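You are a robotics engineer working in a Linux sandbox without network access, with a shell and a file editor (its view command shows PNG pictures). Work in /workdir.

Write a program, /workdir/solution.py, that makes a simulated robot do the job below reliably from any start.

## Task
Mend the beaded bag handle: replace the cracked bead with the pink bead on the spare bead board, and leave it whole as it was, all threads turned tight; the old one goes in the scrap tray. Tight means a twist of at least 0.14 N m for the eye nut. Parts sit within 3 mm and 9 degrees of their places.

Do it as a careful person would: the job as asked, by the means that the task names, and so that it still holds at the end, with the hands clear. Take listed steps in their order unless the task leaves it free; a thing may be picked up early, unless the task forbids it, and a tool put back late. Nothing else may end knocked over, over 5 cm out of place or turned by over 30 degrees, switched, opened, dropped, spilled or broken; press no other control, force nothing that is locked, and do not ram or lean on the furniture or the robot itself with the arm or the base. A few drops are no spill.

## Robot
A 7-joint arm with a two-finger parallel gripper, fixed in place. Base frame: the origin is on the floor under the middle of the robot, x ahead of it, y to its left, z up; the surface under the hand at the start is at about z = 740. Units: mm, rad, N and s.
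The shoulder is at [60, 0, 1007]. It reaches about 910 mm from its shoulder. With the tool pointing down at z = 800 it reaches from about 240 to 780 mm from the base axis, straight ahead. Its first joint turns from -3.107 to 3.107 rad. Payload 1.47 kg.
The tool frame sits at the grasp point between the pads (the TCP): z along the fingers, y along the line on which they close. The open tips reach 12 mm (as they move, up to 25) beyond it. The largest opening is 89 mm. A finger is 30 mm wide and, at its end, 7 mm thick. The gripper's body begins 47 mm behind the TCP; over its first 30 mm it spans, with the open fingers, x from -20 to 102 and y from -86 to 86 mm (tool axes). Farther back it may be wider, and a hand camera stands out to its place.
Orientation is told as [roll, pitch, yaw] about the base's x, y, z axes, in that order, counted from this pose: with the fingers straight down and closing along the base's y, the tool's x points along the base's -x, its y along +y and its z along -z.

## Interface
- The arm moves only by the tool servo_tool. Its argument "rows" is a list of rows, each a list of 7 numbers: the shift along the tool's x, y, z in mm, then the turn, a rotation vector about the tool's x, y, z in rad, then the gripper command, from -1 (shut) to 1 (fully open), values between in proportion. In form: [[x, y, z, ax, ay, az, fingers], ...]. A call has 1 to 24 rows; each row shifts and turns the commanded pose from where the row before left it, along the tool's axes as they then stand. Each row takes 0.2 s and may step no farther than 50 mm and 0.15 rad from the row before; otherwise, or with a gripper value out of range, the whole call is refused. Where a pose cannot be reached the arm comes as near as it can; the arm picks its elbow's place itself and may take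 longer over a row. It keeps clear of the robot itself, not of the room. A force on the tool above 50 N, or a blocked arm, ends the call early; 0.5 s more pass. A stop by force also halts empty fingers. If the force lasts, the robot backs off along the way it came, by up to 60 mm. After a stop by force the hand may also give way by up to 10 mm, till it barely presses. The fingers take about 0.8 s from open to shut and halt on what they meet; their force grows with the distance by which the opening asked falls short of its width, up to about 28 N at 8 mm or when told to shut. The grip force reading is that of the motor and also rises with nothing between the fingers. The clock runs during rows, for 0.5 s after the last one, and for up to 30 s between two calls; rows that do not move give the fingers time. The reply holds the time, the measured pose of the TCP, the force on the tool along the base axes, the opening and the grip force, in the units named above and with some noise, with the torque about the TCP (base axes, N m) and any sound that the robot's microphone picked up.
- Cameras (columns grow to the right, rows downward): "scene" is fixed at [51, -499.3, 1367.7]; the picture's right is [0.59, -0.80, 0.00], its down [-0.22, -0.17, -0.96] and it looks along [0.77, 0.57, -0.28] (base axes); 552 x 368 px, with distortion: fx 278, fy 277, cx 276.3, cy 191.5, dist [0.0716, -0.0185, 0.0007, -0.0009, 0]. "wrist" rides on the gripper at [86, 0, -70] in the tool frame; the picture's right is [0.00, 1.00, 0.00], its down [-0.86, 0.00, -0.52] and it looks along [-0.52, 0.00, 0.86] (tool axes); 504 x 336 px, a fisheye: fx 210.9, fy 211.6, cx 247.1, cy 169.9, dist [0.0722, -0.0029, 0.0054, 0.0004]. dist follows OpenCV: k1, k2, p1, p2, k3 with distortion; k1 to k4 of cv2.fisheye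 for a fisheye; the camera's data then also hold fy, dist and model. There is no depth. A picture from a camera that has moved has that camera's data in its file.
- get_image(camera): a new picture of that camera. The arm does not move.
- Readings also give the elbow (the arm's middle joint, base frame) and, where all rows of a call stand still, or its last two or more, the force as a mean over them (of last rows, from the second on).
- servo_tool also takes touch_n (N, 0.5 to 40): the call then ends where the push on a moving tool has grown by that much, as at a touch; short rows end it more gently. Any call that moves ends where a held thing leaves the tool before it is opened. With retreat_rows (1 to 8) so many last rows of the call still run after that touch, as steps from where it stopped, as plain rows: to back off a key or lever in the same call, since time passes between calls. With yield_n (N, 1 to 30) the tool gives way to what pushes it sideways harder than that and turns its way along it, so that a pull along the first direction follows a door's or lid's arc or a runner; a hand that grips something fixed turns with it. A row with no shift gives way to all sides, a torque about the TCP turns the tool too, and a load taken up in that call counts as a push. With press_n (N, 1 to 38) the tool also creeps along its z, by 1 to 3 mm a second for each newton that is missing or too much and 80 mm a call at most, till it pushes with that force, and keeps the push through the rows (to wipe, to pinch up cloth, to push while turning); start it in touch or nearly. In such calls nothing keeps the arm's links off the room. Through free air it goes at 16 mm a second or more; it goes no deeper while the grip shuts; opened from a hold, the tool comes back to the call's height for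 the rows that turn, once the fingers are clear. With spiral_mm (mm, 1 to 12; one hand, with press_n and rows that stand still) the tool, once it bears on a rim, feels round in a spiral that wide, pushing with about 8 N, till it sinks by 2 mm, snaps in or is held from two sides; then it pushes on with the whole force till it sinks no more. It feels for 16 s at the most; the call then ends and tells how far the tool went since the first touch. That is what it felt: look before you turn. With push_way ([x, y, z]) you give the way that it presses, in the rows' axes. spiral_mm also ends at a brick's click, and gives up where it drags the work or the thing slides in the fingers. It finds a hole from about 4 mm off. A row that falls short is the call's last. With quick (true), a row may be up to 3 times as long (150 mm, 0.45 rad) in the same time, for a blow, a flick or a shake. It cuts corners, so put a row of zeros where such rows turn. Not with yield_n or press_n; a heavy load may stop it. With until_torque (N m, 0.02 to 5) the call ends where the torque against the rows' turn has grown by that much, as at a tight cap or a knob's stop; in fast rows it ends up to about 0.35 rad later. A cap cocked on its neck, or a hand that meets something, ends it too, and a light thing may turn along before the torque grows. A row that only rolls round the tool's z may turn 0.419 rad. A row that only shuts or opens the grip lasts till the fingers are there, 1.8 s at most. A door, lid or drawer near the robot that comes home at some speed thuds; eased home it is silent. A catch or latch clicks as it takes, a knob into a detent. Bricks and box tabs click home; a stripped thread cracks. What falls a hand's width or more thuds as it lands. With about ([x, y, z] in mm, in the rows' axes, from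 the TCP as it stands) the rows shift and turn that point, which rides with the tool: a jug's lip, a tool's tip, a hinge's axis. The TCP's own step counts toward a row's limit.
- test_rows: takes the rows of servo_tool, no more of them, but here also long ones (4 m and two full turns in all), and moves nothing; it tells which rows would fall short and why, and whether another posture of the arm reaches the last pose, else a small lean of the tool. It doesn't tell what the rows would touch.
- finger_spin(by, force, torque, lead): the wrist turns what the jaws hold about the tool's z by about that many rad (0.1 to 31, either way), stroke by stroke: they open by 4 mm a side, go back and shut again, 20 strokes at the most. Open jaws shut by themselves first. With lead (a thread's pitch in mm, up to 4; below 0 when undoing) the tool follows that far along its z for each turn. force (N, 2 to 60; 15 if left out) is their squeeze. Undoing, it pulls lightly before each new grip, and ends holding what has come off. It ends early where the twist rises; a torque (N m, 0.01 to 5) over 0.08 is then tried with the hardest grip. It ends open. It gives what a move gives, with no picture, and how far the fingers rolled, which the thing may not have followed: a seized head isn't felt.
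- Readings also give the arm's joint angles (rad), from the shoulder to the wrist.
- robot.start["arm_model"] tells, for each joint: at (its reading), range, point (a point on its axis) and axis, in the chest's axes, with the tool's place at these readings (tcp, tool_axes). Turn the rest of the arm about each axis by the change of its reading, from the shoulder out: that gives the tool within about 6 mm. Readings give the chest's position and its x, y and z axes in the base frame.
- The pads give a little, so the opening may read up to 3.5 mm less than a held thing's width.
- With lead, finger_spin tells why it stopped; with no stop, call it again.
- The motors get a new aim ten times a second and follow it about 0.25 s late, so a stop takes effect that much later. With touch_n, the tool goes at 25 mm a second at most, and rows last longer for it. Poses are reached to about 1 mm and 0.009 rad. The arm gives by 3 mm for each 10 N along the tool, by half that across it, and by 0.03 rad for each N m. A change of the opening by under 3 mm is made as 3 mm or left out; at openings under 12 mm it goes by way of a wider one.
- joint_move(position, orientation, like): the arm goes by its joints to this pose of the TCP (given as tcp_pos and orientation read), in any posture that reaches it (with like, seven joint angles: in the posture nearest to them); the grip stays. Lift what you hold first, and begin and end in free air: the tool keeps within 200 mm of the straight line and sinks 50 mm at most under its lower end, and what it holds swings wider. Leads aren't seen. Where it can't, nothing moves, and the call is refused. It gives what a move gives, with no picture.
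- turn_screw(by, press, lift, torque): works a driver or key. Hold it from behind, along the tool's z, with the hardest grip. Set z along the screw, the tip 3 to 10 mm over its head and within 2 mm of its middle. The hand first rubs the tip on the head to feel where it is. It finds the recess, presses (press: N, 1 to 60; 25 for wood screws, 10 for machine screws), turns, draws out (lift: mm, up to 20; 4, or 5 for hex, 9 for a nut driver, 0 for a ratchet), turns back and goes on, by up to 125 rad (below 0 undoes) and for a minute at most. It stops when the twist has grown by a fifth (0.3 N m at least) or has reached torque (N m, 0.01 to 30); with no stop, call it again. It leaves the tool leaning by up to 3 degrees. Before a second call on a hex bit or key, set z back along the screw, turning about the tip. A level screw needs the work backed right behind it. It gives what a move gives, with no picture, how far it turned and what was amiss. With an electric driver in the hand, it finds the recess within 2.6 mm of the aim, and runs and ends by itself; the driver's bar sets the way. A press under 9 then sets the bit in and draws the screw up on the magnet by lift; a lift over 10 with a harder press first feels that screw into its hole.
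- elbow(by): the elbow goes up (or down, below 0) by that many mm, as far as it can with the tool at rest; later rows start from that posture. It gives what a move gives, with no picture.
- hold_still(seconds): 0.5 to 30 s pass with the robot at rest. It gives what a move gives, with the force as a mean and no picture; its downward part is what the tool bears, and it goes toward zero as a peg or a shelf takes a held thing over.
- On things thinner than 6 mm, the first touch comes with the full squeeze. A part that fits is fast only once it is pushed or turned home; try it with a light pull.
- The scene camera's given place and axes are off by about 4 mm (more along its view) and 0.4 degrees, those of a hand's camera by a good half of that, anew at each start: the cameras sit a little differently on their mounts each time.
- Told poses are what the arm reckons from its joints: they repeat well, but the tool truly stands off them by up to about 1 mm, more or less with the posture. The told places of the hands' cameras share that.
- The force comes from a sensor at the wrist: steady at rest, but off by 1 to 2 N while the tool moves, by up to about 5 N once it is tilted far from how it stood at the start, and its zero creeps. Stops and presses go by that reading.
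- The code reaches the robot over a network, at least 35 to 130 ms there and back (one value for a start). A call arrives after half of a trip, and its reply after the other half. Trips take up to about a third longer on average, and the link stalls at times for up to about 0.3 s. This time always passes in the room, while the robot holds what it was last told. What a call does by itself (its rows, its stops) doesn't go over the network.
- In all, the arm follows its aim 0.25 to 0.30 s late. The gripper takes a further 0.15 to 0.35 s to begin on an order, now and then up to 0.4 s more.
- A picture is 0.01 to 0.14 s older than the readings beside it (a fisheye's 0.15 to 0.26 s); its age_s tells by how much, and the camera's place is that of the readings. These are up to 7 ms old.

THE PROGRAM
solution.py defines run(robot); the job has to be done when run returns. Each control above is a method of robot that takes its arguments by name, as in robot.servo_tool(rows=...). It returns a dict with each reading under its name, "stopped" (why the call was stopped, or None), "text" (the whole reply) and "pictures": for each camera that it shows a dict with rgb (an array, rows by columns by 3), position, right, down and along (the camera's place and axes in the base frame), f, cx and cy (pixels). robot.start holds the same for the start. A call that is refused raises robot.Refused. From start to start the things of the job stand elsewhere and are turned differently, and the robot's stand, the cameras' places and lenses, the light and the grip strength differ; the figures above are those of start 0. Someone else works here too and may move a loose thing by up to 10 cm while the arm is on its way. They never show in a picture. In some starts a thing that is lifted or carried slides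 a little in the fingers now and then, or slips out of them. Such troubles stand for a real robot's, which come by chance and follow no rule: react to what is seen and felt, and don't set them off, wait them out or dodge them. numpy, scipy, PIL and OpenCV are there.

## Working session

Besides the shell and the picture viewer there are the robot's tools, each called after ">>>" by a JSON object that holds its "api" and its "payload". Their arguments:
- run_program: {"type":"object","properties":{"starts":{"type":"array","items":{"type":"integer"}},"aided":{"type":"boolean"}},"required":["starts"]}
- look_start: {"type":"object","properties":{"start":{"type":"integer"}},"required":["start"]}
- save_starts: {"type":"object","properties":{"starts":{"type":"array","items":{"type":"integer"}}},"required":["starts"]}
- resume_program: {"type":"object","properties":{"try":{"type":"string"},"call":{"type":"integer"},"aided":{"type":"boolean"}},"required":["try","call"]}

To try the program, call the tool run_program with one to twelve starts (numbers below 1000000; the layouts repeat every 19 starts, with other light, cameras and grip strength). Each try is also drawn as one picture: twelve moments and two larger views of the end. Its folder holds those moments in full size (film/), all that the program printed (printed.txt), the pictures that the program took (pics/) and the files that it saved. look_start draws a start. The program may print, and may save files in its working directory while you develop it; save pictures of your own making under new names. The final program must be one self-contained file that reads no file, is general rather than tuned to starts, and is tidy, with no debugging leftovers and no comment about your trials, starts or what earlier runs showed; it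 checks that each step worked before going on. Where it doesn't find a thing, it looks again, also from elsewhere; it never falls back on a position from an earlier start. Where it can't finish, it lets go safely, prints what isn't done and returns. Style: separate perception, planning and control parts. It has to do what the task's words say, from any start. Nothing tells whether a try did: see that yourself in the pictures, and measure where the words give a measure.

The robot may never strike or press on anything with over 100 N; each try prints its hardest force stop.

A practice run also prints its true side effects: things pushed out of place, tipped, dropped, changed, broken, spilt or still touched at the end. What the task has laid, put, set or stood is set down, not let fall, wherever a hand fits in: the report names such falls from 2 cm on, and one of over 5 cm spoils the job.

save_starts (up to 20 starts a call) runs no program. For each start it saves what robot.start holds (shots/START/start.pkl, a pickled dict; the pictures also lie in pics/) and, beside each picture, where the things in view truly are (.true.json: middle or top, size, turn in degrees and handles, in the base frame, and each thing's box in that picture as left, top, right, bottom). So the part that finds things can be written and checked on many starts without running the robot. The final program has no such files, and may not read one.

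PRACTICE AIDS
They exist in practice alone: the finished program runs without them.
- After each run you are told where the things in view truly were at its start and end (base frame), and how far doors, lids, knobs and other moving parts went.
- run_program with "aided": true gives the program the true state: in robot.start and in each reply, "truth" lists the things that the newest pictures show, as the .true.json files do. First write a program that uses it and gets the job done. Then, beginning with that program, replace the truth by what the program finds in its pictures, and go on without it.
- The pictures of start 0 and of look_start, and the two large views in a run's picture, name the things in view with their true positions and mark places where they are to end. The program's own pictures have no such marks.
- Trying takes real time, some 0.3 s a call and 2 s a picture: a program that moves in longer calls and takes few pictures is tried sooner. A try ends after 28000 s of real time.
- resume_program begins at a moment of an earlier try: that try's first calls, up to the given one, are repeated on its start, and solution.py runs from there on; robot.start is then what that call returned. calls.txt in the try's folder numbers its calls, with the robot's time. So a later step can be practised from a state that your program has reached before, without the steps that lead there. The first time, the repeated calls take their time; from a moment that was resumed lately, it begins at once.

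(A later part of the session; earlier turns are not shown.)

View /tmp/sceneA.png

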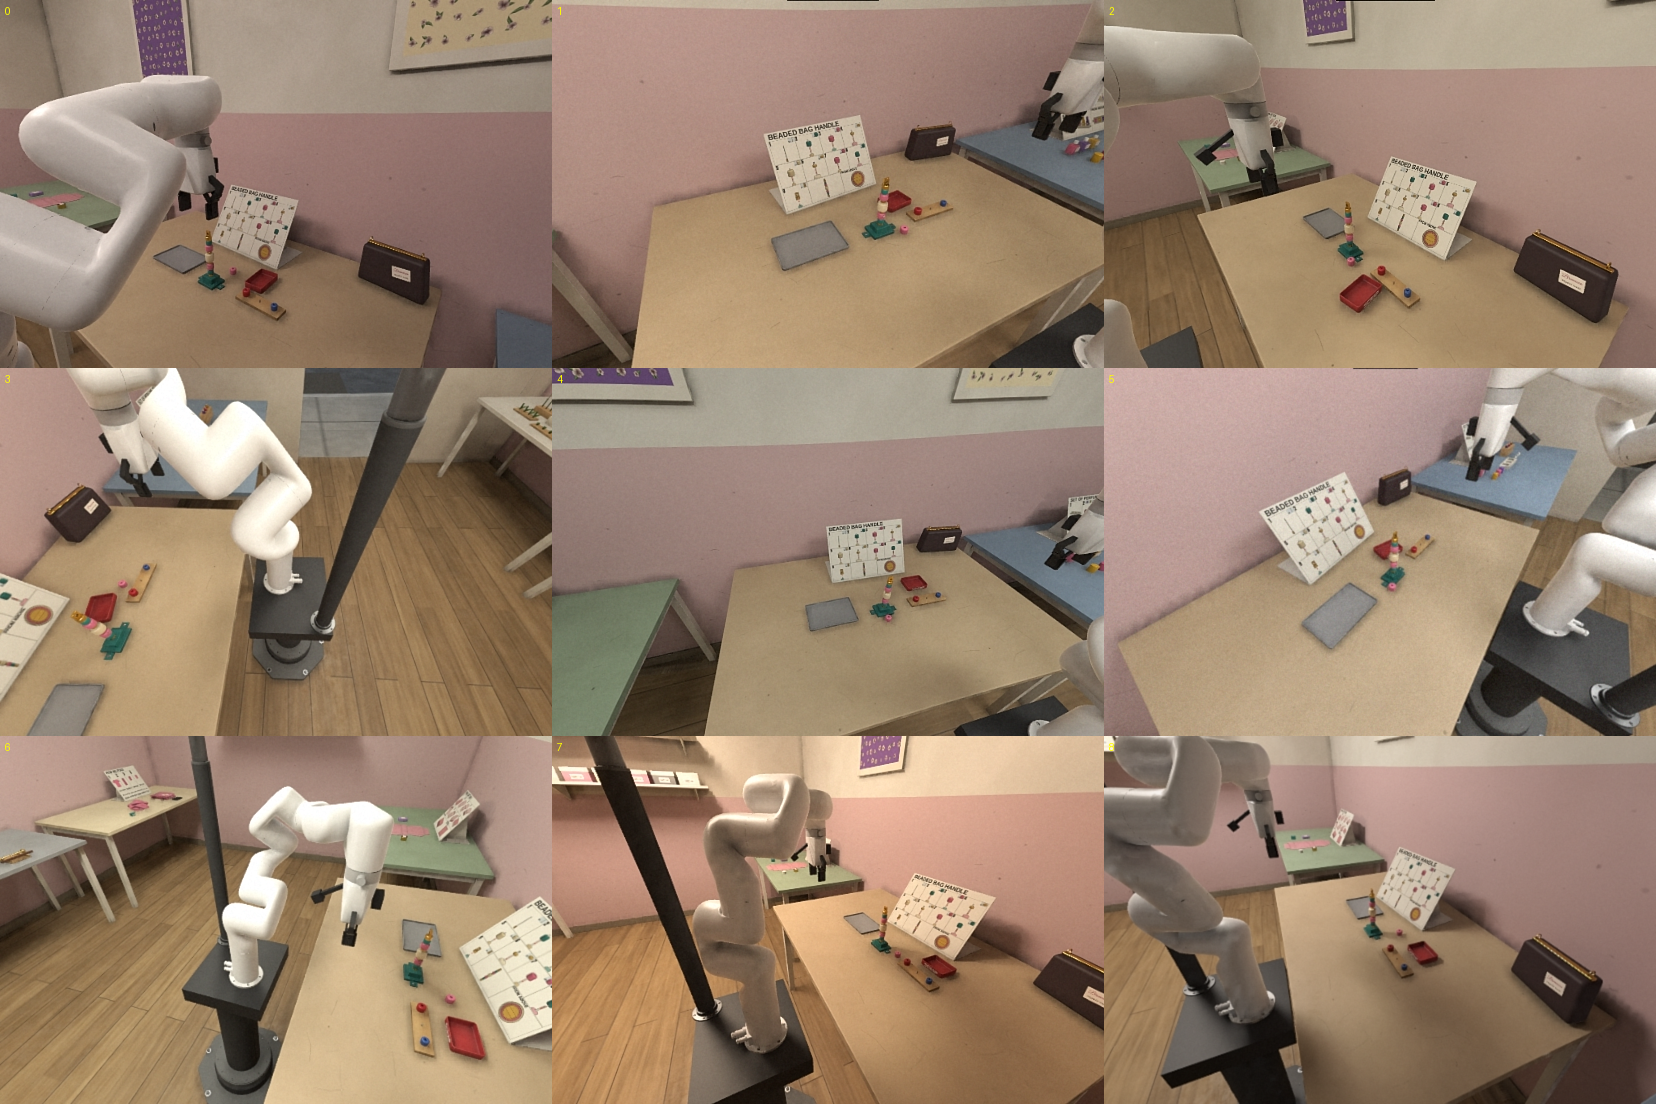

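View /tmp/wristA.png

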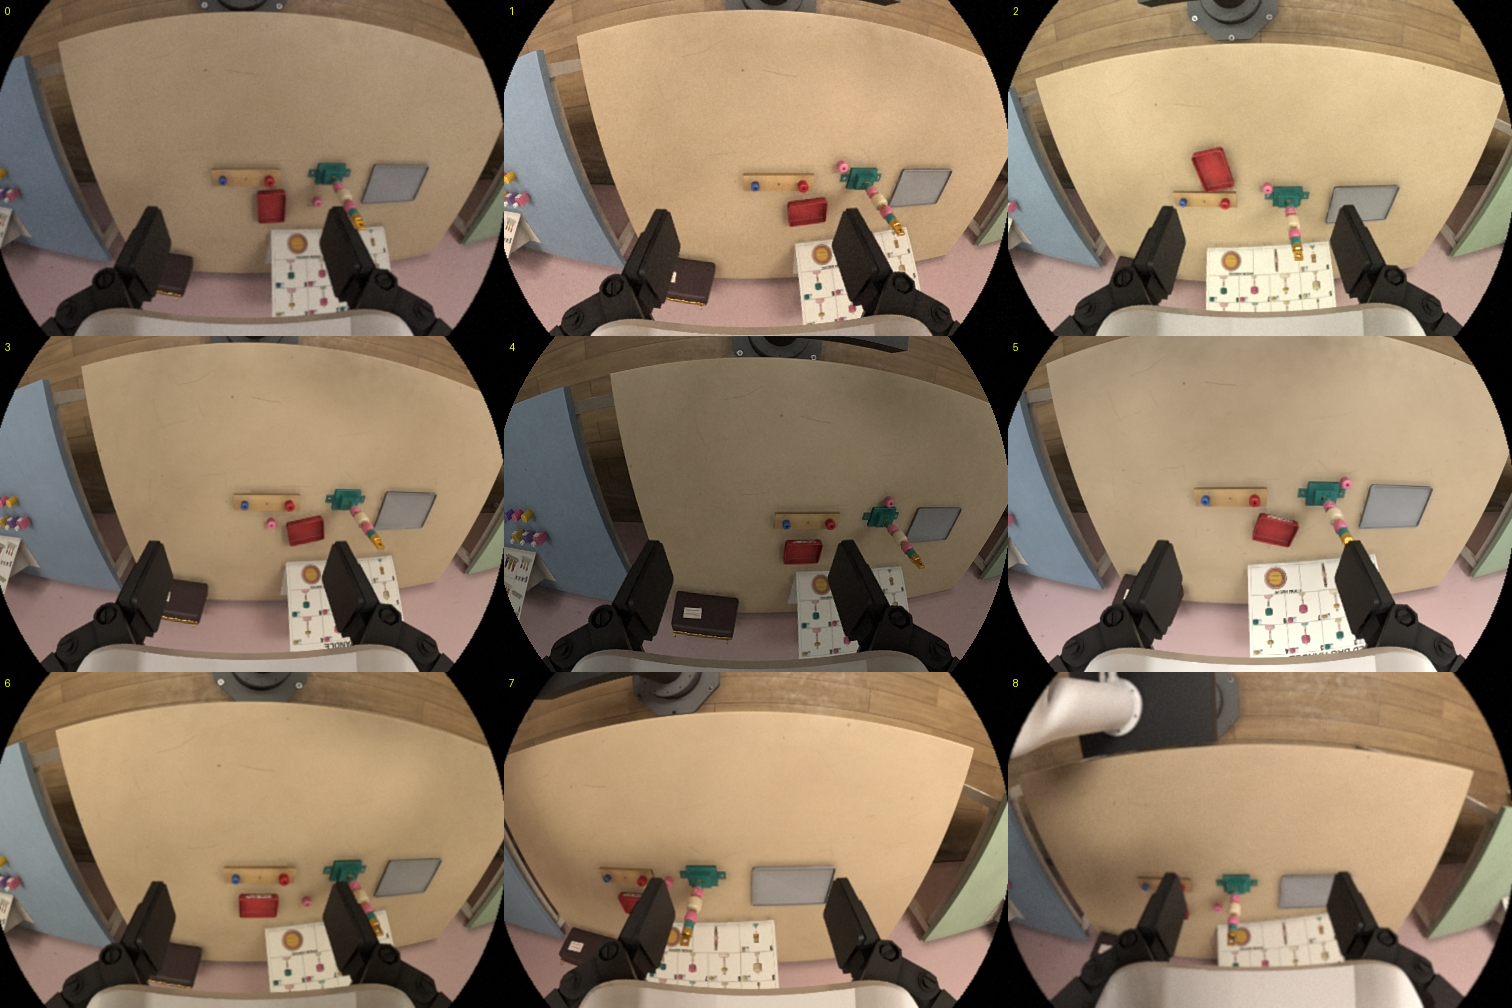

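View /tmp/wristB.png

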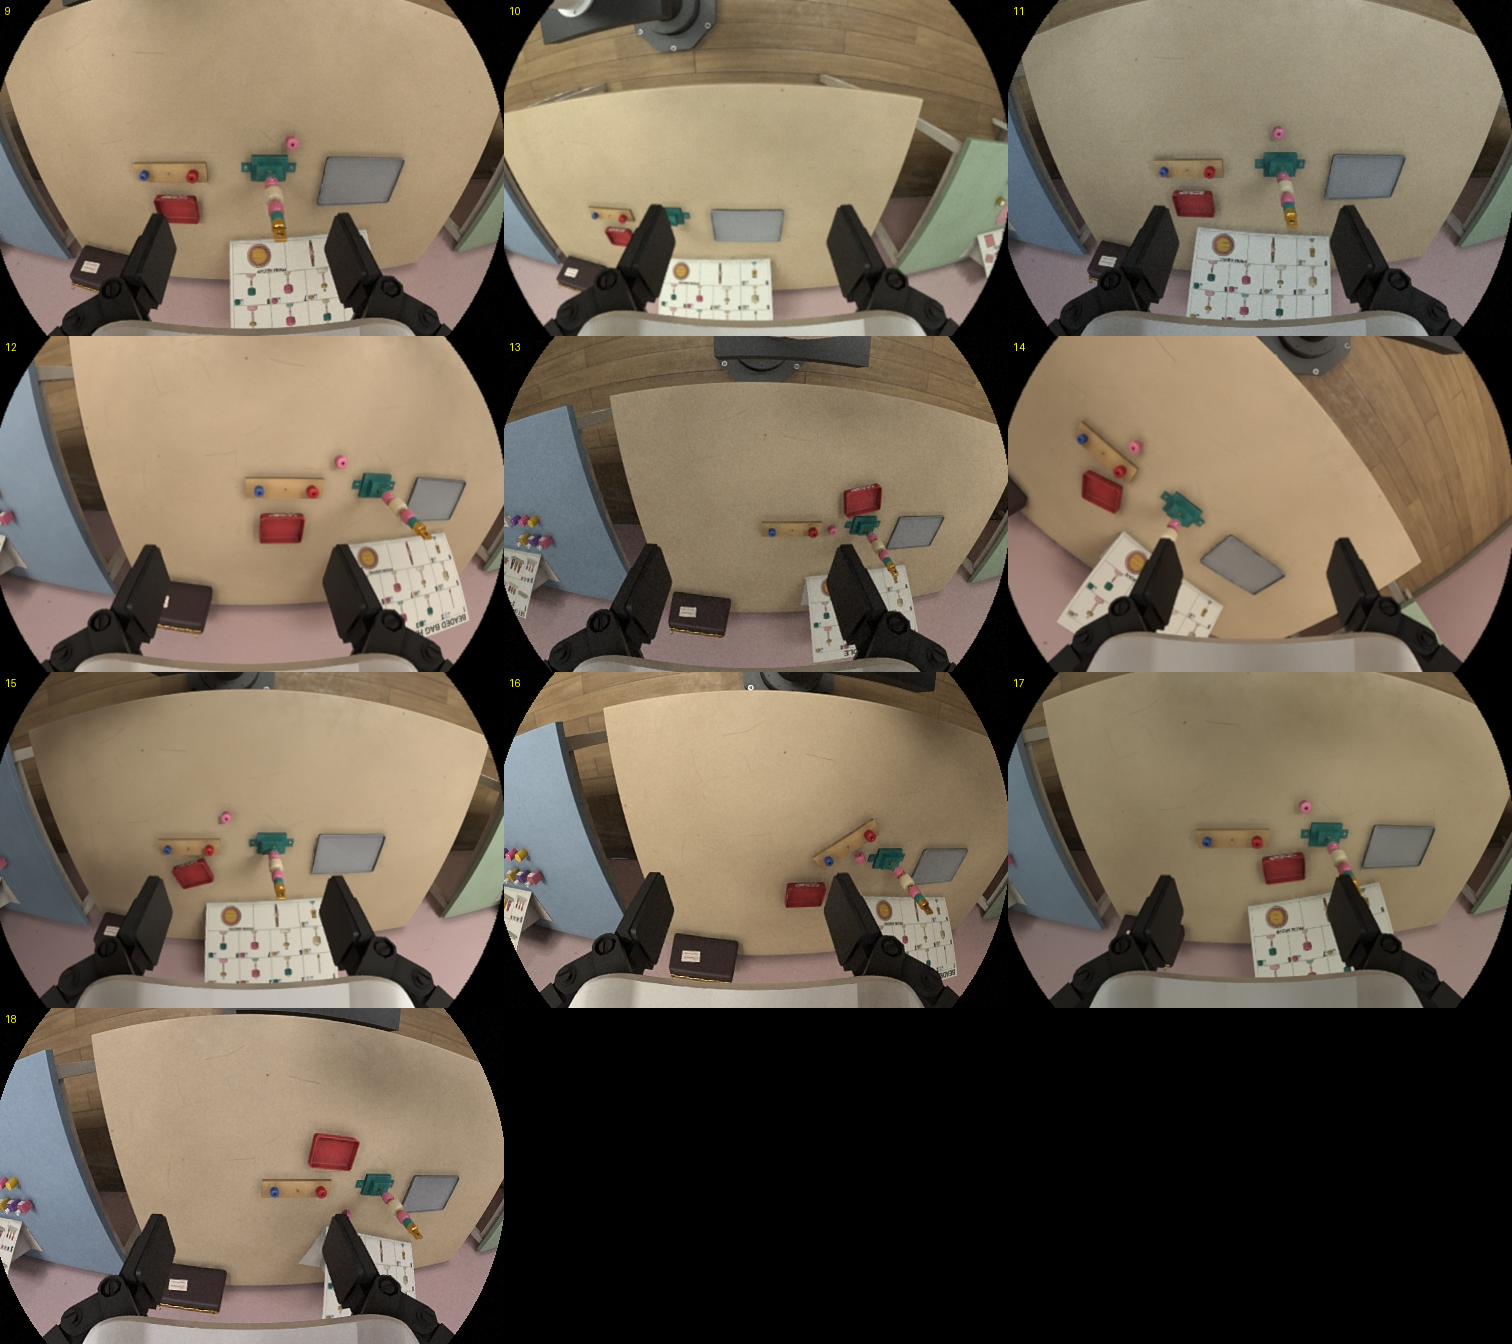

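View /tmp/sceneB.png

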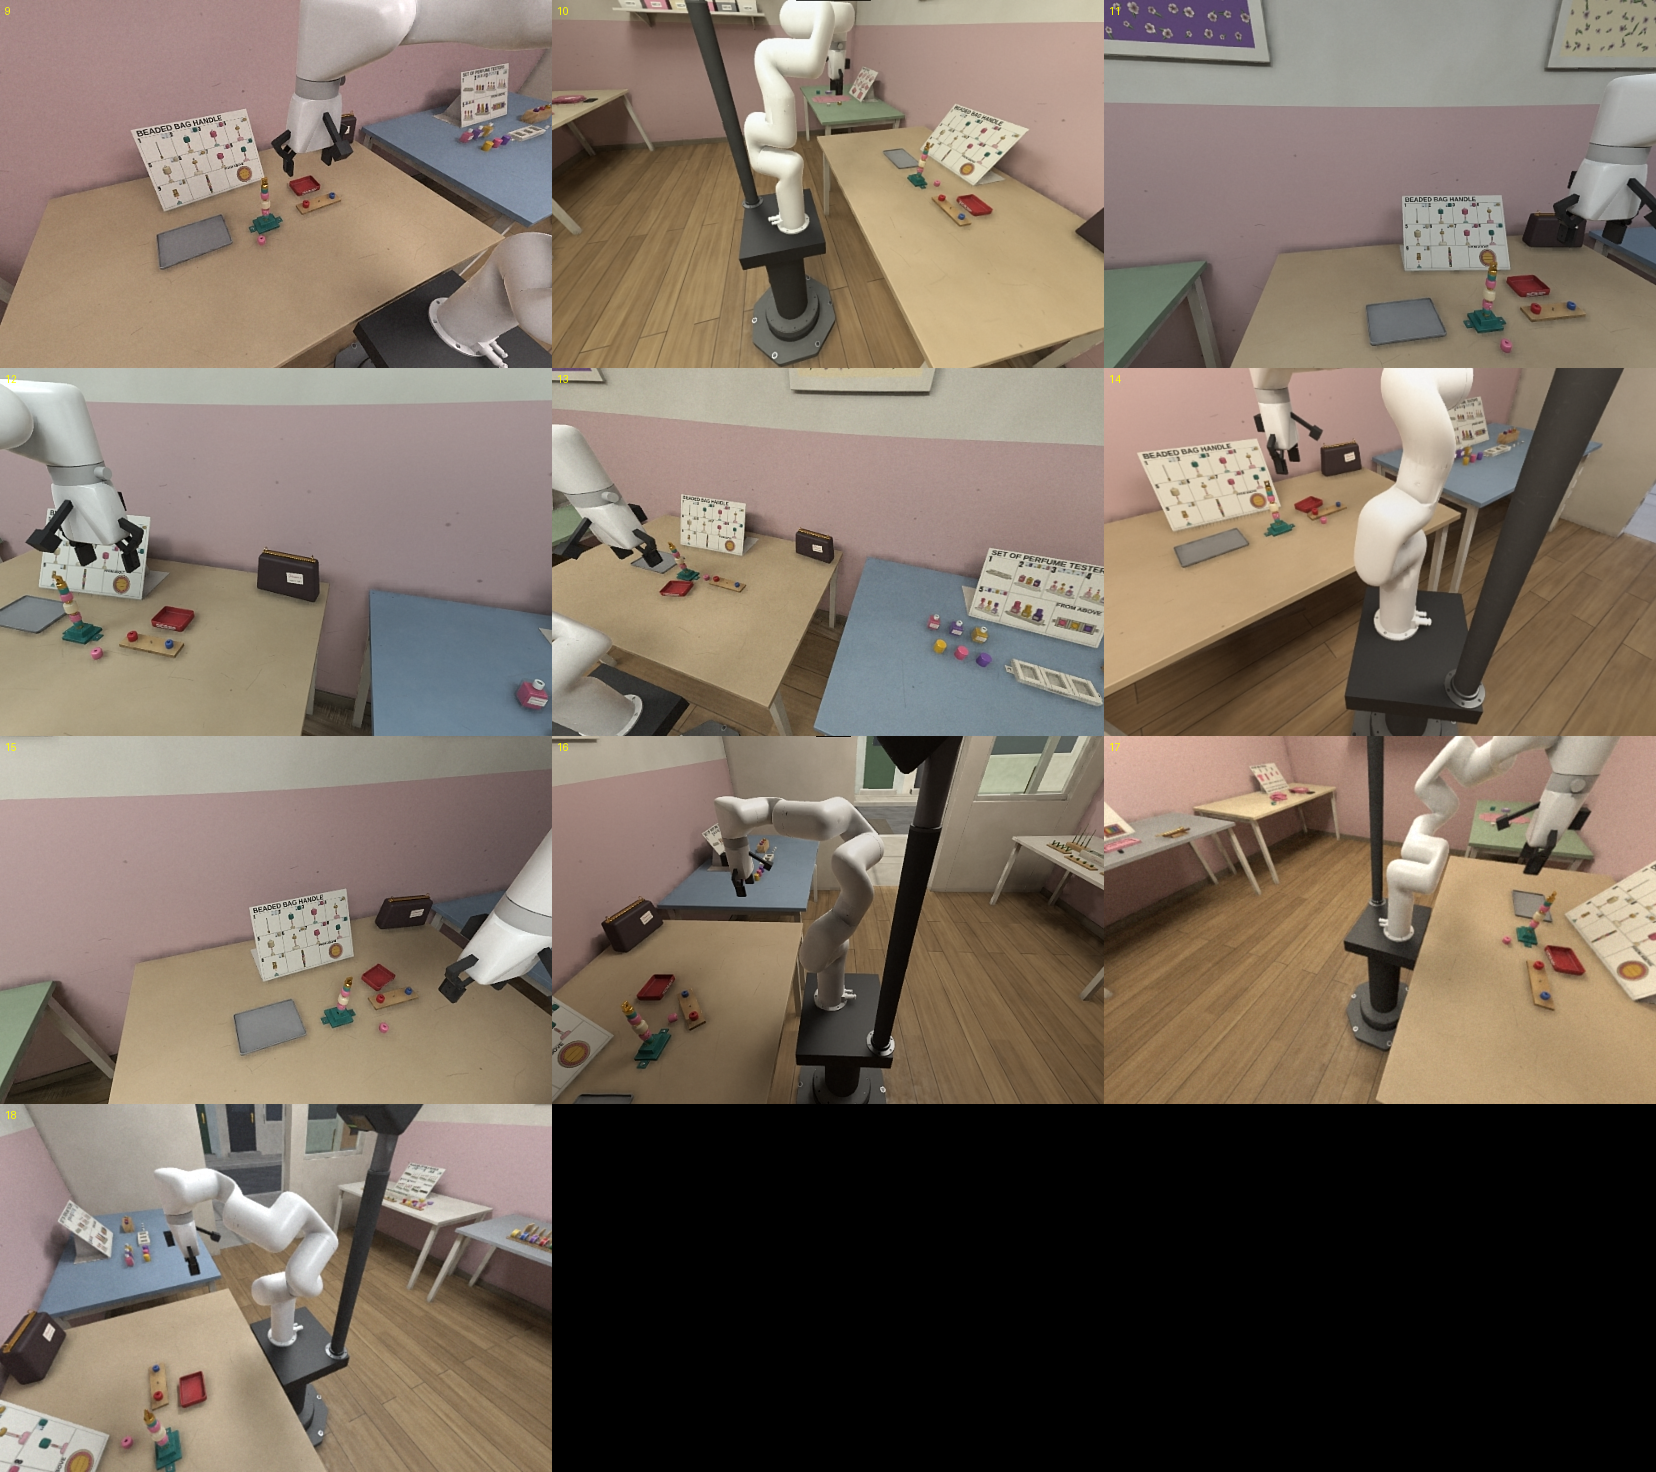

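```bash
mkdir -p /workdir/dev && cd /workdir/dev && cat > base.py <<'E'
import math, pickle
import numpy as np, cv2
from scipy.spatial.transform import Rotation as Rot
R0=np.diag([-1.,1.,-1.])
def rot_of(o): return Rot.from_euler('xyz',o).as_matrix()@R0
def ori_of(R): return list(Rot.from_matrix(R@R0).as_euler('xyz'))
def hand(heading,tilt):
    "camera above"
    return rot_of([0,tilt,heading+math.pi])
class Arm:
    def __init__(s,robot):
        s.r=robot; s.last=robot.start; s.grip=1.0; s.n=0; s.log=[]
    @property
    def p(s): return np.array(s.last['tcp_pos'],float)
    @property
    def R(s): return rot_of(s.last['orientation'])
    def rows(s,p,R,step=40,turn=0.13,grip=None):
        g=s.grip if grip is None else grip
        p0,Ra=s.p,s.R
        rv=Rot.from_matrix(Ra.T@R).as_rotvec(); d=np.array(p,float)-p0
        n=max(1,math.ceil(np.linalg.norm(d)/step),math.ceil(np.linalg.norm(rv)/turn))
        rows=[]
        for i in range(n):
            Ri=Ra@Rot.from_rotvec(rv*i/n).as_matrix()
            rows.append([*map(float,Ri.T@d/n),*map(float,rv/n),g])
        return rows
    def go(s,p,R=None,step=40,turn=0.13,grip=None,**k):
        if R is None: R=s.R
        if grip is not None: s.grip=grip
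        rows=s.rows(p,R,step,turn)
        for i in range(0,len(rows),24):
            s.last=s.r.servo_tool(rows=rows[i:i+24],**k)
            if s.last['stopped']: print('STOP',s.last['stopped']); break
        e=s.p-p; er=Rot.from_matrix(s.R@R.T).as_rotvec()
        print('go',np.round(p,1),'err',np.round(e,1),np.round(er,3),'F',s.last['contact_force'],'gap',s.last['finger_gap'],'q',s.last['joint angles'],'t',s.last['time'])
        return s.last
    def fingers(s,g,n=1):
        s.grip=g; s.last=s.r.servo_tool(rows=[[0,0,0,0,0,0,g]]*n)
        print('fingers',g,s.last['finger_gap'],s.last['finger_force'],s.last['contact_force'],s.p)
    def snap(s,cam='wrist',tag=''):
        r=s.r.get_image(camera=cam); pic=r['pictures'][cam]
        s.last=r
        d={k:v for k,v in r.items() if k!='pictures'}; d['pic']=pic; d['tag']=tag
        pickle.dump(d,open(f'snap_{s.n:03d}.pkl','wb')); s.n+=1
        return pic
E
cat > e1.py <<'E'
def run(robot):
    a=Arm(robot)
    rod=np.array([650.,250.,0])
    h=math.atan2(250,650); u=np.array([math.cos(h),math.sin(h),0]); Z=np.array([0,0,1.])
    R=hand(h,math.radians(70))
    p=rod-u*120+Z*1000
    r=robot.test_rows(rows=a.rows(p,R,step=400,turn=1)); print(r['text'])
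    r=robot.joint_move(position=list(p),orientation=ori_of(R),like=[0.3,-0.5,0,0.8,0,0,0]); a.last=r; print(r['text'])
    a.snap(); a.snap('scene')
    a.go(rod-u*50+Z*930,R); print(a.last['text']); print(a.last.keys()); a.snap(); a.snap('scene')
    a.go(rod-u*50+Z*850,R); a.snap(); a.snap('scene')
    a.go(rod-u*90+Z*850,hand(h,math.radians(90))); a.snap(); a.snap('scene')
    a.go(rod-u*90+Z*1000,hand(h,math.radians(60)))
    a.go(np.array([600,470,830.]),hand(0.5,math.radians(60))); a.snap()
    a.go(np.array([600,470,1000.]),hand(0.5,math.radians(60)))
    a.go(np.array([700,200,1000.]),hand(0.0,math.radians(90))); a.snap()
    a.go(np.array([560,50,1000.]),hand(0.0,math.radians(70)))
    a.go(np.array([400,-200,1200.]),hand(-0.9,math.radians(0))); a.snap('scene')
    a.go(np.array([400,-200,1200.]),hand(0.6,math.radians(0))); a.snap('scene')
    for g in (0.5,0,-0.3,-0.5,-0.7,-1):
        a.fingers(g); a.snap()
E
cat base.py e1.py > ../solution.py
```

```text
(no output)
```

>>> {"api": "run_program", "payload": {"starts": [0], "aided": true}}

```text
start 0: the program crashed; ended at 5 s after 4 calls; force stops 0; side effects: none; picture: runs/002_start0/film.png
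truly, at the start (base frame, mm): teal bead middle [650.0, 250.0, 789.0], turned -90.0 degrees; pink bead middle [742.0, 227.0, 752.0], turned 34.0 degrees; cream bead middle [650.0, 250.0, 848.0], turned -90.0 degrees; pink bead middle [650.0, 250.0, 885.0], turned -90.0 degrees; teal bead middle [650.0, 250.0, 907.0], turned -90.0 degrees; eye nut middle [650.0, 250.0, 935.0], turned -90.0 degrees; cracked bead middle [650.0, 250.0, 811.0], turned -90.0 degrees; scrap tray top [758.0, 93.0, 744.0], turned -176.0 degrees; red bead middle [660.0, 80.0, 764.0], turned -90.0 degrees; blue bead middle [660.0, -40.0, 762.0], turned -90.0 degrees
truly, at the end (base frame, mm): teal bead middle [650.0, 250.0, 789.0], turned -90.0 degrees; pink bead middle [742.0, 227.0, 752.0], turned 34.0 degrees; cream bead middle [650.0, 250.0, 848.0], turned -90.0 degrees; pink bead middle [650.0, 250.0, 885.0], turned -90.0 degrees; teal bead middle [650.0, 250.0, 907.0], turned -90.0 degrees; eye nut middle [650.0, 250.0, 935.0], turned -90.0 degrees; cracked bead middle [650.0, 250.0, 811.0], turned -90.0 degrees; scrap tray top [758.0, 93.0, 744.0], turned -176.0 degrees; red bead middle [660.0, 80.0, 764.0], turned -90.0 degrees; spare bead board middle [660.0, 20.0, 751.0], turned -90.0 degrees; scrap tray middle [758.0, 93.0, 752.0], turned -176.0 degrees; blue bead middle [660.0, -40.0, 762.0], turned -90.0 degrees; bead tray middle [690.0, 490.0, 746.0], turned -90.0 degrees
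every row is in reach
time: 4.8
tcp_pos: [538.1, 206.7, 999.9]
orientation: [-0.004, 1.218, -2.777]
contact_force: [0.0, -0.2, 0.1]
wrist_torque: [-0.01, 0.03, 0.02]
finger_gap: 88.8
finger_force: 0.1
joint angles: [-0.829, 1.042, 1.712, 2.587, 0.672, -1.248, -1.279]
elbow: [266.9, -148.0, 1161.0]
chest position: [-0.1, -0.1, 1006.9]
chest axes: [[1.0, 0.0, 0.0], [0.0, 1.0, 0.0], [0.0, 0.0, 1.0]]
Traceback (most recent call last):
  File "solution.py", line 55, in run
    a.go(rod-u*50+Z*930,R); print(a.last['text']); print(a.last.keys()); a.snap(); a.snap('scene')
    ~~~~^^^^^^^^^^^^^^^^^^
  File "solution.py", line 30, in go
    rows=s.rows(p,R,step,turn)
  File "solution.py", line 19, in rows
    p0,Ra=s.p,s.R
          ^^^
  File "solution.py", line 14, in p
    def p(s): return np.array(s.last['tcp_pos'],float)
                              ~~~~~~^^^^^^^^^^^
KeyError: 'tcp_pos'
```

```bash
cd /workdir/dev && python3 - <<'E'
s=open('base.py').read()
s=s.replace("""        s.last=r
        d={k:v for k,v in r.items() if k!='pictures'}""","""        if s.n==0: print(r.keys(),r['text'])
        d={k:v for k,v in {**s.last,**r}.items() if k!='pictures'}""")
open('base.py','w').write(s)
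E
cat base.py e1.py > ../solution.py; ls ../runs/002_start0 ../runs/002_start0/*
```

```text
../runs/002_start0/calls.txt
../runs/002_start0/film.png
../runs/002_start0/printed.txt
../runs/002_start0/snap_000.pkl
../runs/002_start0/snap_001.pkl
../runs/002_start0/solution.py

../runs/002_start0:
calls.txt
film
film.png
pics
printed.txt
snap_000.pkl
snap_001.pkl
solution.py

../runs/002_start0/film:
00_0s.png
01_0s.png
02_0s.png
03_5s.png
04_5s.png
05_5s.png
06_5s.png
07_5s.png
08_5s.png
09_5s.png
10_5s.png
11_5s.png

../runs/002_start0/pics:
000_scene.json
000_scene.png
000_wrist.json
000_wrist.png
003_wrist.json
003_wrist.png
004_scene.json
004_scene.png
```

>>> {"api": "run_program", "payload": {"starts": [0], "aided": true}}

```text
start 0: the program ran to its end; ended at 29 s after 36 calls; force stops 0; side effects: none; picture: runs/003_start0/film.png
truly, at the start (base frame, mm): teal bead middle [650.0, 250.0, 789.0], turned -90.0 degrees; pink bead middle [742.0, 227.0, 752.0], turned 34.0 degrees; cream bead middle [650.0, 250.0, 848.0], turned -90.0 degrees; pink bead middle [650.0, 250.0, 885.0], turned -90.0 degrees; teal bead middle [650.0, 250.0, 907.0], turned -90.0 degrees; eye nut middle [650.0, 250.0, 935.0], turned -90.0 degrees; cracked bead middle [650.0, 250.0, 811.0], turned -90.0 degrees; scrap tray top [758.0, 93.0, 744.0], turned -176.0 degrees; red bead middle [660.0, 80.0, 764.0], turned -90.0 degrees; blue bead middle [660.0, -40.0, 762.0], turned -90.0 degrees
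truly, at the end (base frame, mm): teal bead middle [650.0, 250.0, 789.0], turned -90.0 degrees; pink bead middle [742.0, 227.0, 752.0], turned 34.0 degrees; cream bead middle [650.0, 250.0, 848.0], turned -90.0 degrees; pink bead middle [650.0, 250.0, 885.0], turned -90.0 degrees; teal bead middle [650.0, 250.0, 907.0], turned -90.0 degrees; eye nut middle [650.0, 250.0, 935.0], turned -90.0 degrees; cracked bead middle [650.0, 250.0, 811.0], turned -90.0 degrees; scrap tray top [758.0, 93.0, 744.0], turned -176.0 degrees
.1, 0.2, 0.0]
wrist_torque: [-0.01, 0.01, -0.04]
finger_gap: 88.8
finger_force: 0.1
joint angles: [-0.604, 1.168, 1.393, 2.361, 0.417, -1.213, -1.258]
elbow: [313.9, -112.0, 1113.0]
joints allow a turn about the tool's z of: [5.236, -5.236]
chest position: [-0.1, -0.1, 1006.9]
chest axes: [[1.0, 0.0, 0.0], [0.0, 1.0, 0.0], [0.0, 0.0, 1.0]]
dict_keys(['stopped', 'text', 'time', 'tcp_pos', 'orientation', 'contact_force', 'wrist_torque', 'finger_gap', 'finger_force', 'joint angles', 'elbow', "joints allow a turn about the tool's z of", 'chest position', 'chest axes', 'truth', 'pictures'])
go [603.3 232.1 850. ] err [-0.7 -0.2  0.7] [-0.002 -0.001 -0.   ] F [-0.2, -0.2, -0.2] gap 88.8 q [-0.538, 1.333, 1.204, 2.323, 0.183, -1.272, -1.216] t 7.3
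go [566.  217.7 850. ] err [-0.8  0.3  6.6] [ 0.009 -0.     0.004] F [-0.3, -0.5, -0.2] gap 88.8 q [-0.539, 1.522, 1.0, 2.353, -0.415, -1.52, -1.133] t 8.7
STOP stopped in row 1: the arm was blocked (forearm on something outside); the commanded pose is now the measured one
go [ 566.   217.7 1000. ] err [  -0.9    1.4 -142.7] [ 0.204 -0.489  0.006] F [0.1, -0.5, -0.2] gap 88.8 q [-0.539, 1.52, 1.0, 2.354, -0.419, -1.52, -1.126] t 9.4
go [600. 470. 830.] err [ 1.3 -0.1 -1.8] [-0.004  0.002 -0.004] F [0.1, -0.3, 0.3] gap 88.8 q [0.152, 1.449, 1.306, 1.578, 0.588, -1.124, -1.517] t 11.4
go [ 600.  470. 1000.] err [-0.3 -0.4 -0.9] [-0.004  0.     0.001] F [0.4, -0.2, -0.2] gap 88.8 q [0.148, 1.161, 1.482, 1.47, 0.981, -1.14, -1.791] t 13.0
go [ 700.  200. 1000.] err [-0.4  0.2 -0.4] [0.005 0.001 0.   ] F [0.4, -0.1, 0.1] gap 88.8 q [-0.34, 1.292, 1.299, 1.888, 0.162, -1.48, -1.225] t 15.2
go [ 560.   50. 1000.] err [-0.8 -0.3  0.4] [ 0.001 -0.001  0.001] F [-0.1, -1.4, 0.2] gap 88.8 q [-1.096, 1.094, 1.728, 2.62, 0.686, -1.391, -1.276] t 17.0
go [ 400. -200. 1200.] err [ 21.2  33.7 -25.7] [-0.072 -0.146  0.1  ] F [-0.3, -0.1, 0.0] gap 88.8 q [-1.121, 0.323, 1.035, 1.152, 2.819, -1.653, -2.525] t 19.9
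go [ 400. -200. 1200.] err [ 17.6  28.8 -22.6] [ 0.046 -0.154 -1.207] F [-0.3, -0.2, -0.1] gap 88.8 q [-0.716, 0.244, 0.363, 1.112, 3.063, -1.651, -2.913] t 21.0
fingers 0.5 66.7 0.0 [-0.2, -0.3, 0.0] [ 417.6 -171.2 1177.3]
fingers 0 44.9 0.0 [-0.1, -0.2, -0.1] [ 417.6 -171.2 1177.3]
fingers -0.3 30.7 0.1 [0.0, -0.6, 0.1] [ 417.6 -171.2 1177.3]
fingers -0.5 22.1 0.0 [-0.2, -0.4, 0.2] [ 417.6 -171.2 1177.3]
fingers -0.7 12.9 0.1 [-0.1, -0.3, 0.1] [ 417.6 -171.2 1177.3]
fingers -1 0.0 22.7 [-0.2, -0.3, 0.0] [ 417.6 -171.2 1177.3]
```

View /workdir/runs/003_start0/film.png

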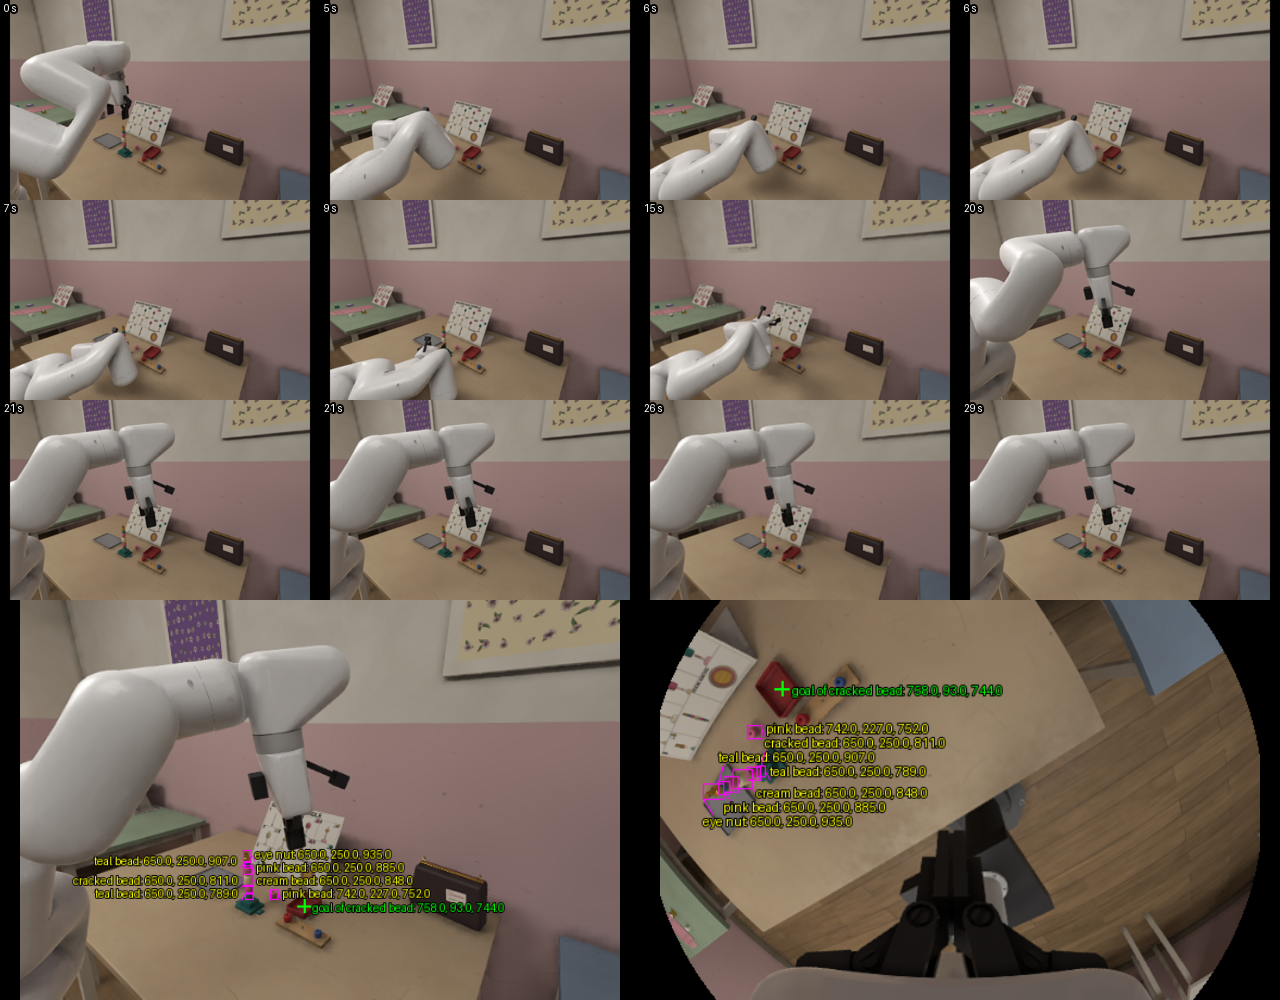

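```bash
cd /workdir; cat > dev/mont.py <<'E'
import sys,pickle,glob
from PIL import Image,ImageDraw
# usage: mont.py out cols scale crop(l,t,r,b|-) files...
out,cols,sc,crop=sys.argv[1],int(sys.argv[2]),float(sys.argv[3]),sys.argv[4]
ims=[]
for f in sys.argv[5:]:
    im=Image.fromarray(pickle.load(open(f,'rb'))['pic']['rgb']) if f.endswith('pkl') else Image.open(f).convert('RGB')
    if crop!='-': im=im.crop(tuple(map(int,crop.split(','))))
    im=im.resize((int(im.width*sc),int(im.height*sc)),Image.BICUBIC)
    ImageDraw.Draw(im).text((3,3),f.split('/')[-1],fill=(255,255,0)); ims.append(im)
w=max(i.width for i in ims);h=max(i.height for i in ims)
M=Image.new('RGB',(w*cols,h*((len(ims)+cols-1)//cols)))
for i,im in enumerate(ims): M.paste(im,(w*(i%cols),h*(i//cols)))
M.save(out)
E
R=runs/003_start0; python3 dev/mont.py /tmp/m.png 2 1.8 - $R/snap_00{0,2,4,6}.pkl; ls $R/pics | head -50 | tr '\n' ' '; cat $R/calls.txt | head; python3 -c "
from PIL import Image; print(Image.open('$R/film/05_'+'$(ls $R/film | grep ^05 | cut -d_ -f2)').size)"
```

```text
000_scene.json 000_scene.png 000_wrist.json 000_wrist.png 003_wrist.json 003_wrist.png 004_scene.json 004_scene.png 006_wrist.json 006_wrist.png 007_scene.json 007_scene.png 009_wrist.json 009_wrist.png 010_scene.json 010_scene.png 012_wrist.json 012_wrist.png 013_scene.json 013_scene.png 016_wrist.json 016_wrist.png 020_wrist.json 020_wrist.png 023_scene.json 023_scene.png 025_scene.json 025_scene.png 027_wrist.json 027_wrist.png 029_wrist.json 029_wrist.png 031_wrist.json 031_wrist.png 034_wrist.json 034_wrist.png 036_wrist.json 036_wrist.png 038_wrist.json 038_wrist.png 1 0.0 s test_rows
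2 4.6 s joint_move
3 4.7 s get_image
4 4.7 s get_image
5 6.0 s servo_tool
6 6.1 s get_image
7 6.1 s get_image
8 7.3 s servo_tool
9 7.3 s get_image
10 7.4 s get_image
(640, 400)
```

View /tmp/m.png

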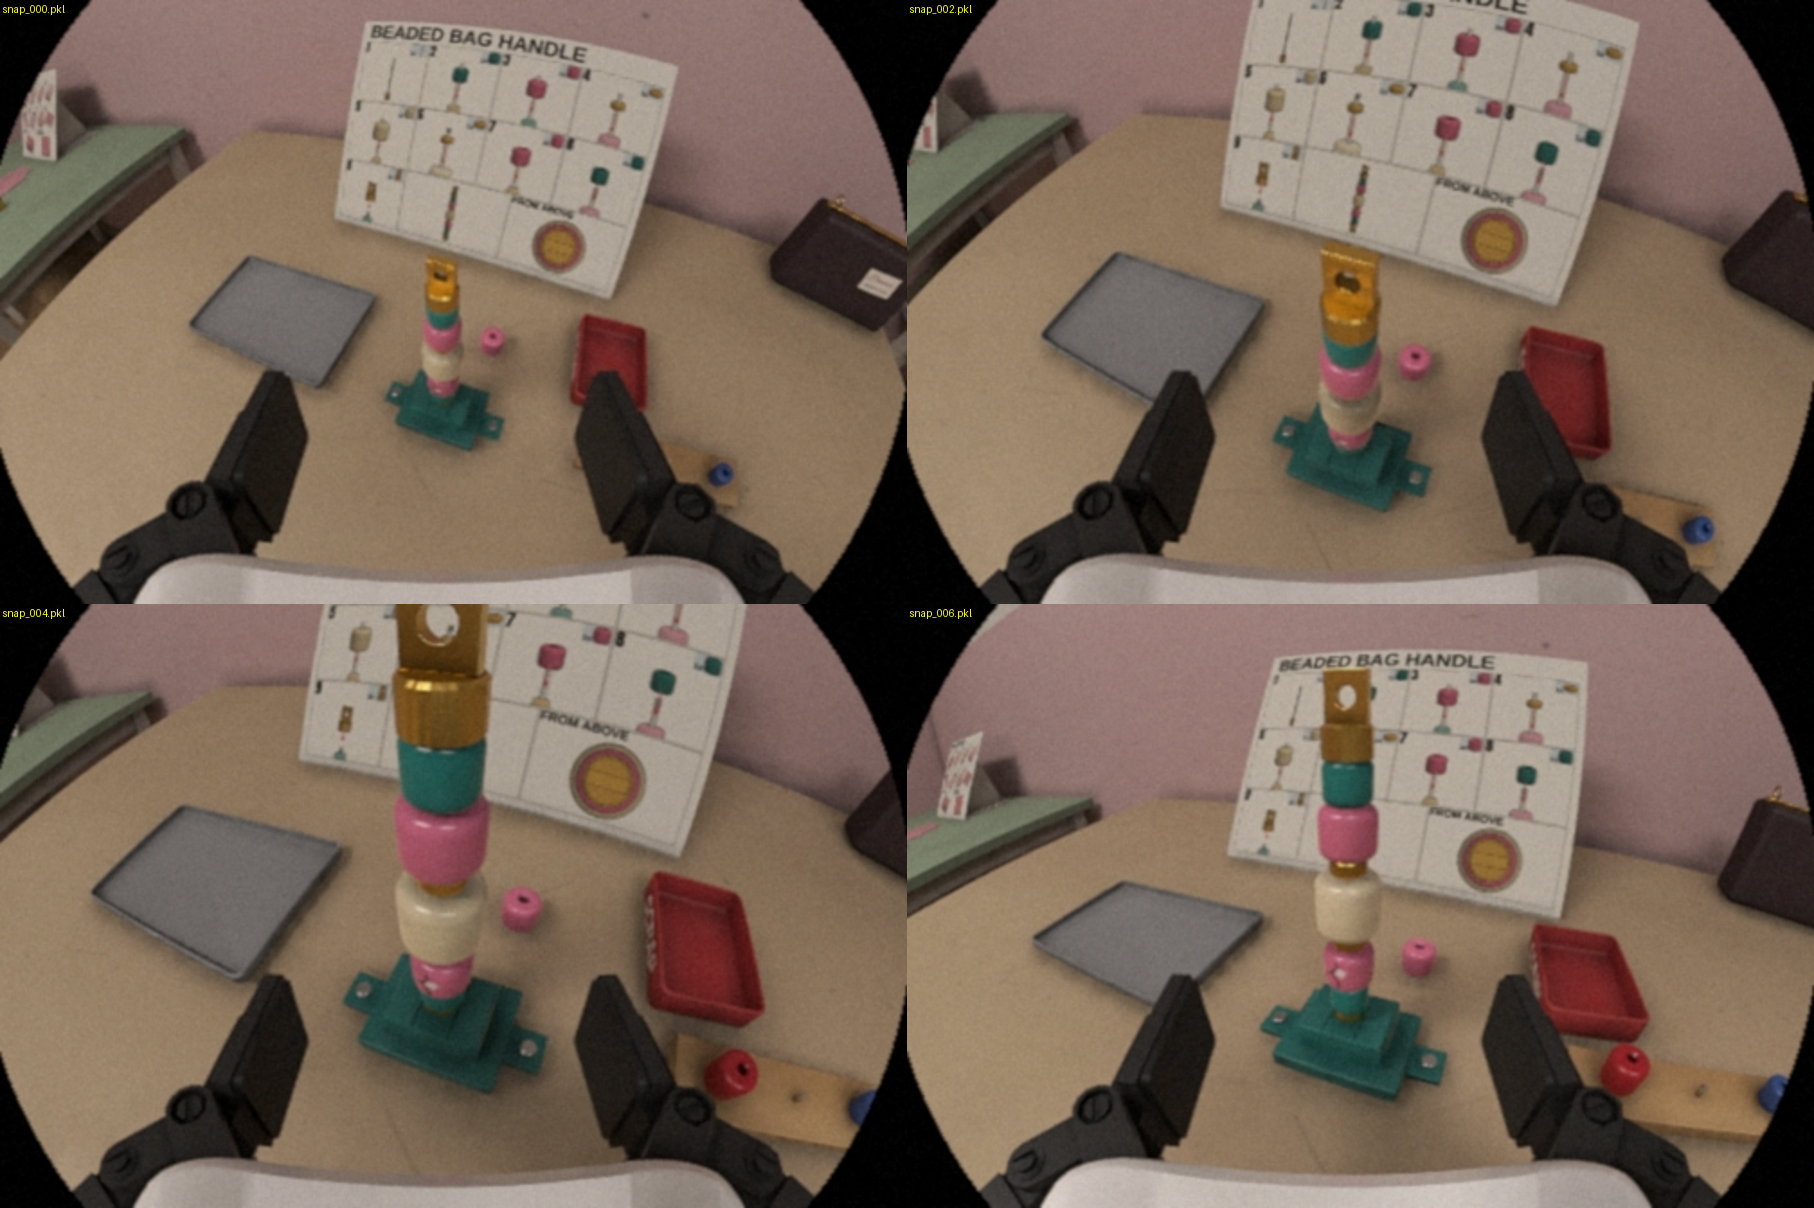

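```bash
cd /workdir; python3 - <<'E'
import pickle
seen={}
for i in (0,2,4,6,8,9):
    d=pickle.load(open(f'runs/003_start0/snap_{i:03d}.pkl','rb'))
    for t in d['truth'] if isinstance(d['truth'],list) else d['truth']['things']:
        seen[(t['name'],str(t.get('centre',t.get('top'))))]=t
for k,t in seen.items(): print(t)
print(d.keys())
E
R=runs/003_start0; python3 dev/mont.py /tmp/m.png 2 1.8 - $R/snap_00{8,9}.pkl
cat > dev/e2.py <<'E'
def run(robot):
    a=Arm(robot)
    c=robot.start['pictures']['scene']
    C=c['position']; al=np.array([c['along'][0],c['along'][1],0]); al/=np.linalg.norm(al)
    h=math.atan2(al[1],al[0])
    p=C+al*270+np.array([0,0,-200.])
    for yaw,gs in ((h+math.pi/2,(1,-0.35)),(h,(-0.35,1,-0.7))):
        R=rot_of([0,0,yaw])
        try:
            a.last=robot.joint_move(position=list(p),orientation=ori_of(R),like=[0,0,-1,1.5,0,1.5,0]); print(a.last['joint angles'])
        except Exception as e: print(e); continue
        for g in gs:
            a.fingers(g); a.snap('scene')
E
cat dev/base.py dev/e2.py > solution.py
```

```text
{'name': 'teal bead', 'centre': [650.0, 250.0, 789.0], 'size': [22.0, 21.0, 20.0], 'yaw': -90.0, 'tilt': 0, 'foot_top_z': [779.0, 799.0]}
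{'name': 'pink bead', 'centre': [742.0, 227.0, 752.0], 'size': [27.0, 26.0, 24.0], 'yaw': 34.0, 'tilt': 0, 'foot_top_z': [740.0, 764.0]}
{'name': 'cream bead', 'centre': [650.0, 250.0, 848.0], 'size': [32.0, 30.0, 32.0], 'yaw': -90.0, 'tilt': 0, 'foot_top_z': [832.0, 864.0]}
{'name': 'pink bead', 'centre': [650.0, 250.0, 885.0], 'size': [27.0, 26.0, 24.0], 'yaw': -90.0, 'tilt': 0, 'foot_top_z': [873.0, 897.0]}
{'name': 'teal bead', 'centre': [650.0, 250.0, 907.0], 'size': [22.0, 21.0, 20.0], 'yaw': -90.0, 'tilt': 0, 'foot_top_z': [897.0, 917.0]}
{'name': 'eye nut', 'centre': [650.0, 250.0, 935.0], 'size': [22.0, 22.0, 36.0], 'yaw': -90.0, 'tilt': 0, 'foot_top_z': [917.0, 953.0]}
{'name': 'cracked bead', 'centre': [650.0, 250.0, 811.0], 'size': [27.0, 26.0, 24.0], 'yaw': -90.0, 'tilt': 0, 'foot_top_z': [799.0, 823.0]}
{'name': 'scrap tray', 'top': [758.0, 93.0, 744.0], 'size': [98.0, 68.0], 'yaw': -176.0}
{'name': 'red bead', 'centre': [660.0, 80.0, 764.0], 'size': [27.0, 26.0, 24.0], 'yaw': -90.0, 'tilt': 0, 'foot_top_z': [752.0, 776.0]}
{'name': 'spare bead board', 'centre': [660.0, 20.0, 751.0], 'size': [180.0, 50.0, 22.0], 'yaw': -90.0, 'tilt': 0, 'foot_top_z': [740.0, 762.0]}
{'name': 'scrap tray', 'centre': [758.0, 93.0, 752.0], 'size': [110.0, 80.0, 25.0], 'yaw': -176.0, 'tilt': 0, 'foot_top_z': [740.0, 765.0]}
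{'name': 'blue bead', 'centre': [660.0, -40.0, 762.0], 'size': [22.0, 21.0, 20.0], 'yaw': -90.0, 'tilt': 0, 'foot_top_z': [752.0, 772.0]}
{'name': 'bead tray', 'centre': [690.0, 490.0, 746.0], 'size': [220.0, 140.0, 12.0], 'yaw': -90.0, 'tilt': 0, 'foot_top_z': [740.0, 752.0]}
{'name': 'leaflet', 'centre': [967.0, 307.0, 873.0], 'size': [420.0, 193.0, 265.0], 'yaw': -92.0, 'tilt': 0, 'foot_top_z': [740.0, 1005.0]}
{'name': 'spacer bead', 'centre': [650.0, 250.0, 868.0], 'size': [18.0, 17.0, 9.0], 'yaw': -90.0, 'tilt': 0, 'foot_top_z': [864.0, 873.0]}
{'name': 'handle rod', 'centre': [650.0, 250.0, 839.0], 'size': [20.0, 20.0, 175.0], 'yaw': -90.0, 'tilt': 0, 'foot_top_z': [752.0, 927.0]}
{'name': 'spacer bead', 'centre': [650.0, 250.0, 827.0], 'size': [18.0, 17.0, 9.0], 'yaw': -90.0, 'tilt': 0, 'foot_top_z': [823.0, 832.0]}
dict_keys(['stopped', 'text', 'time', 'tcp_pos', 'orientation', 'contact_force', 'wrist_torque', 'finger_gap', 'finger_force', 'joint angles', 'elbow', "joints allow a turn about the tool's z of", 'chest position', 'chest axes', 'hardest press of base, trunk or arm so far', 'stops so far', 'truth', 'taken', 'pic', 'tag'])
```

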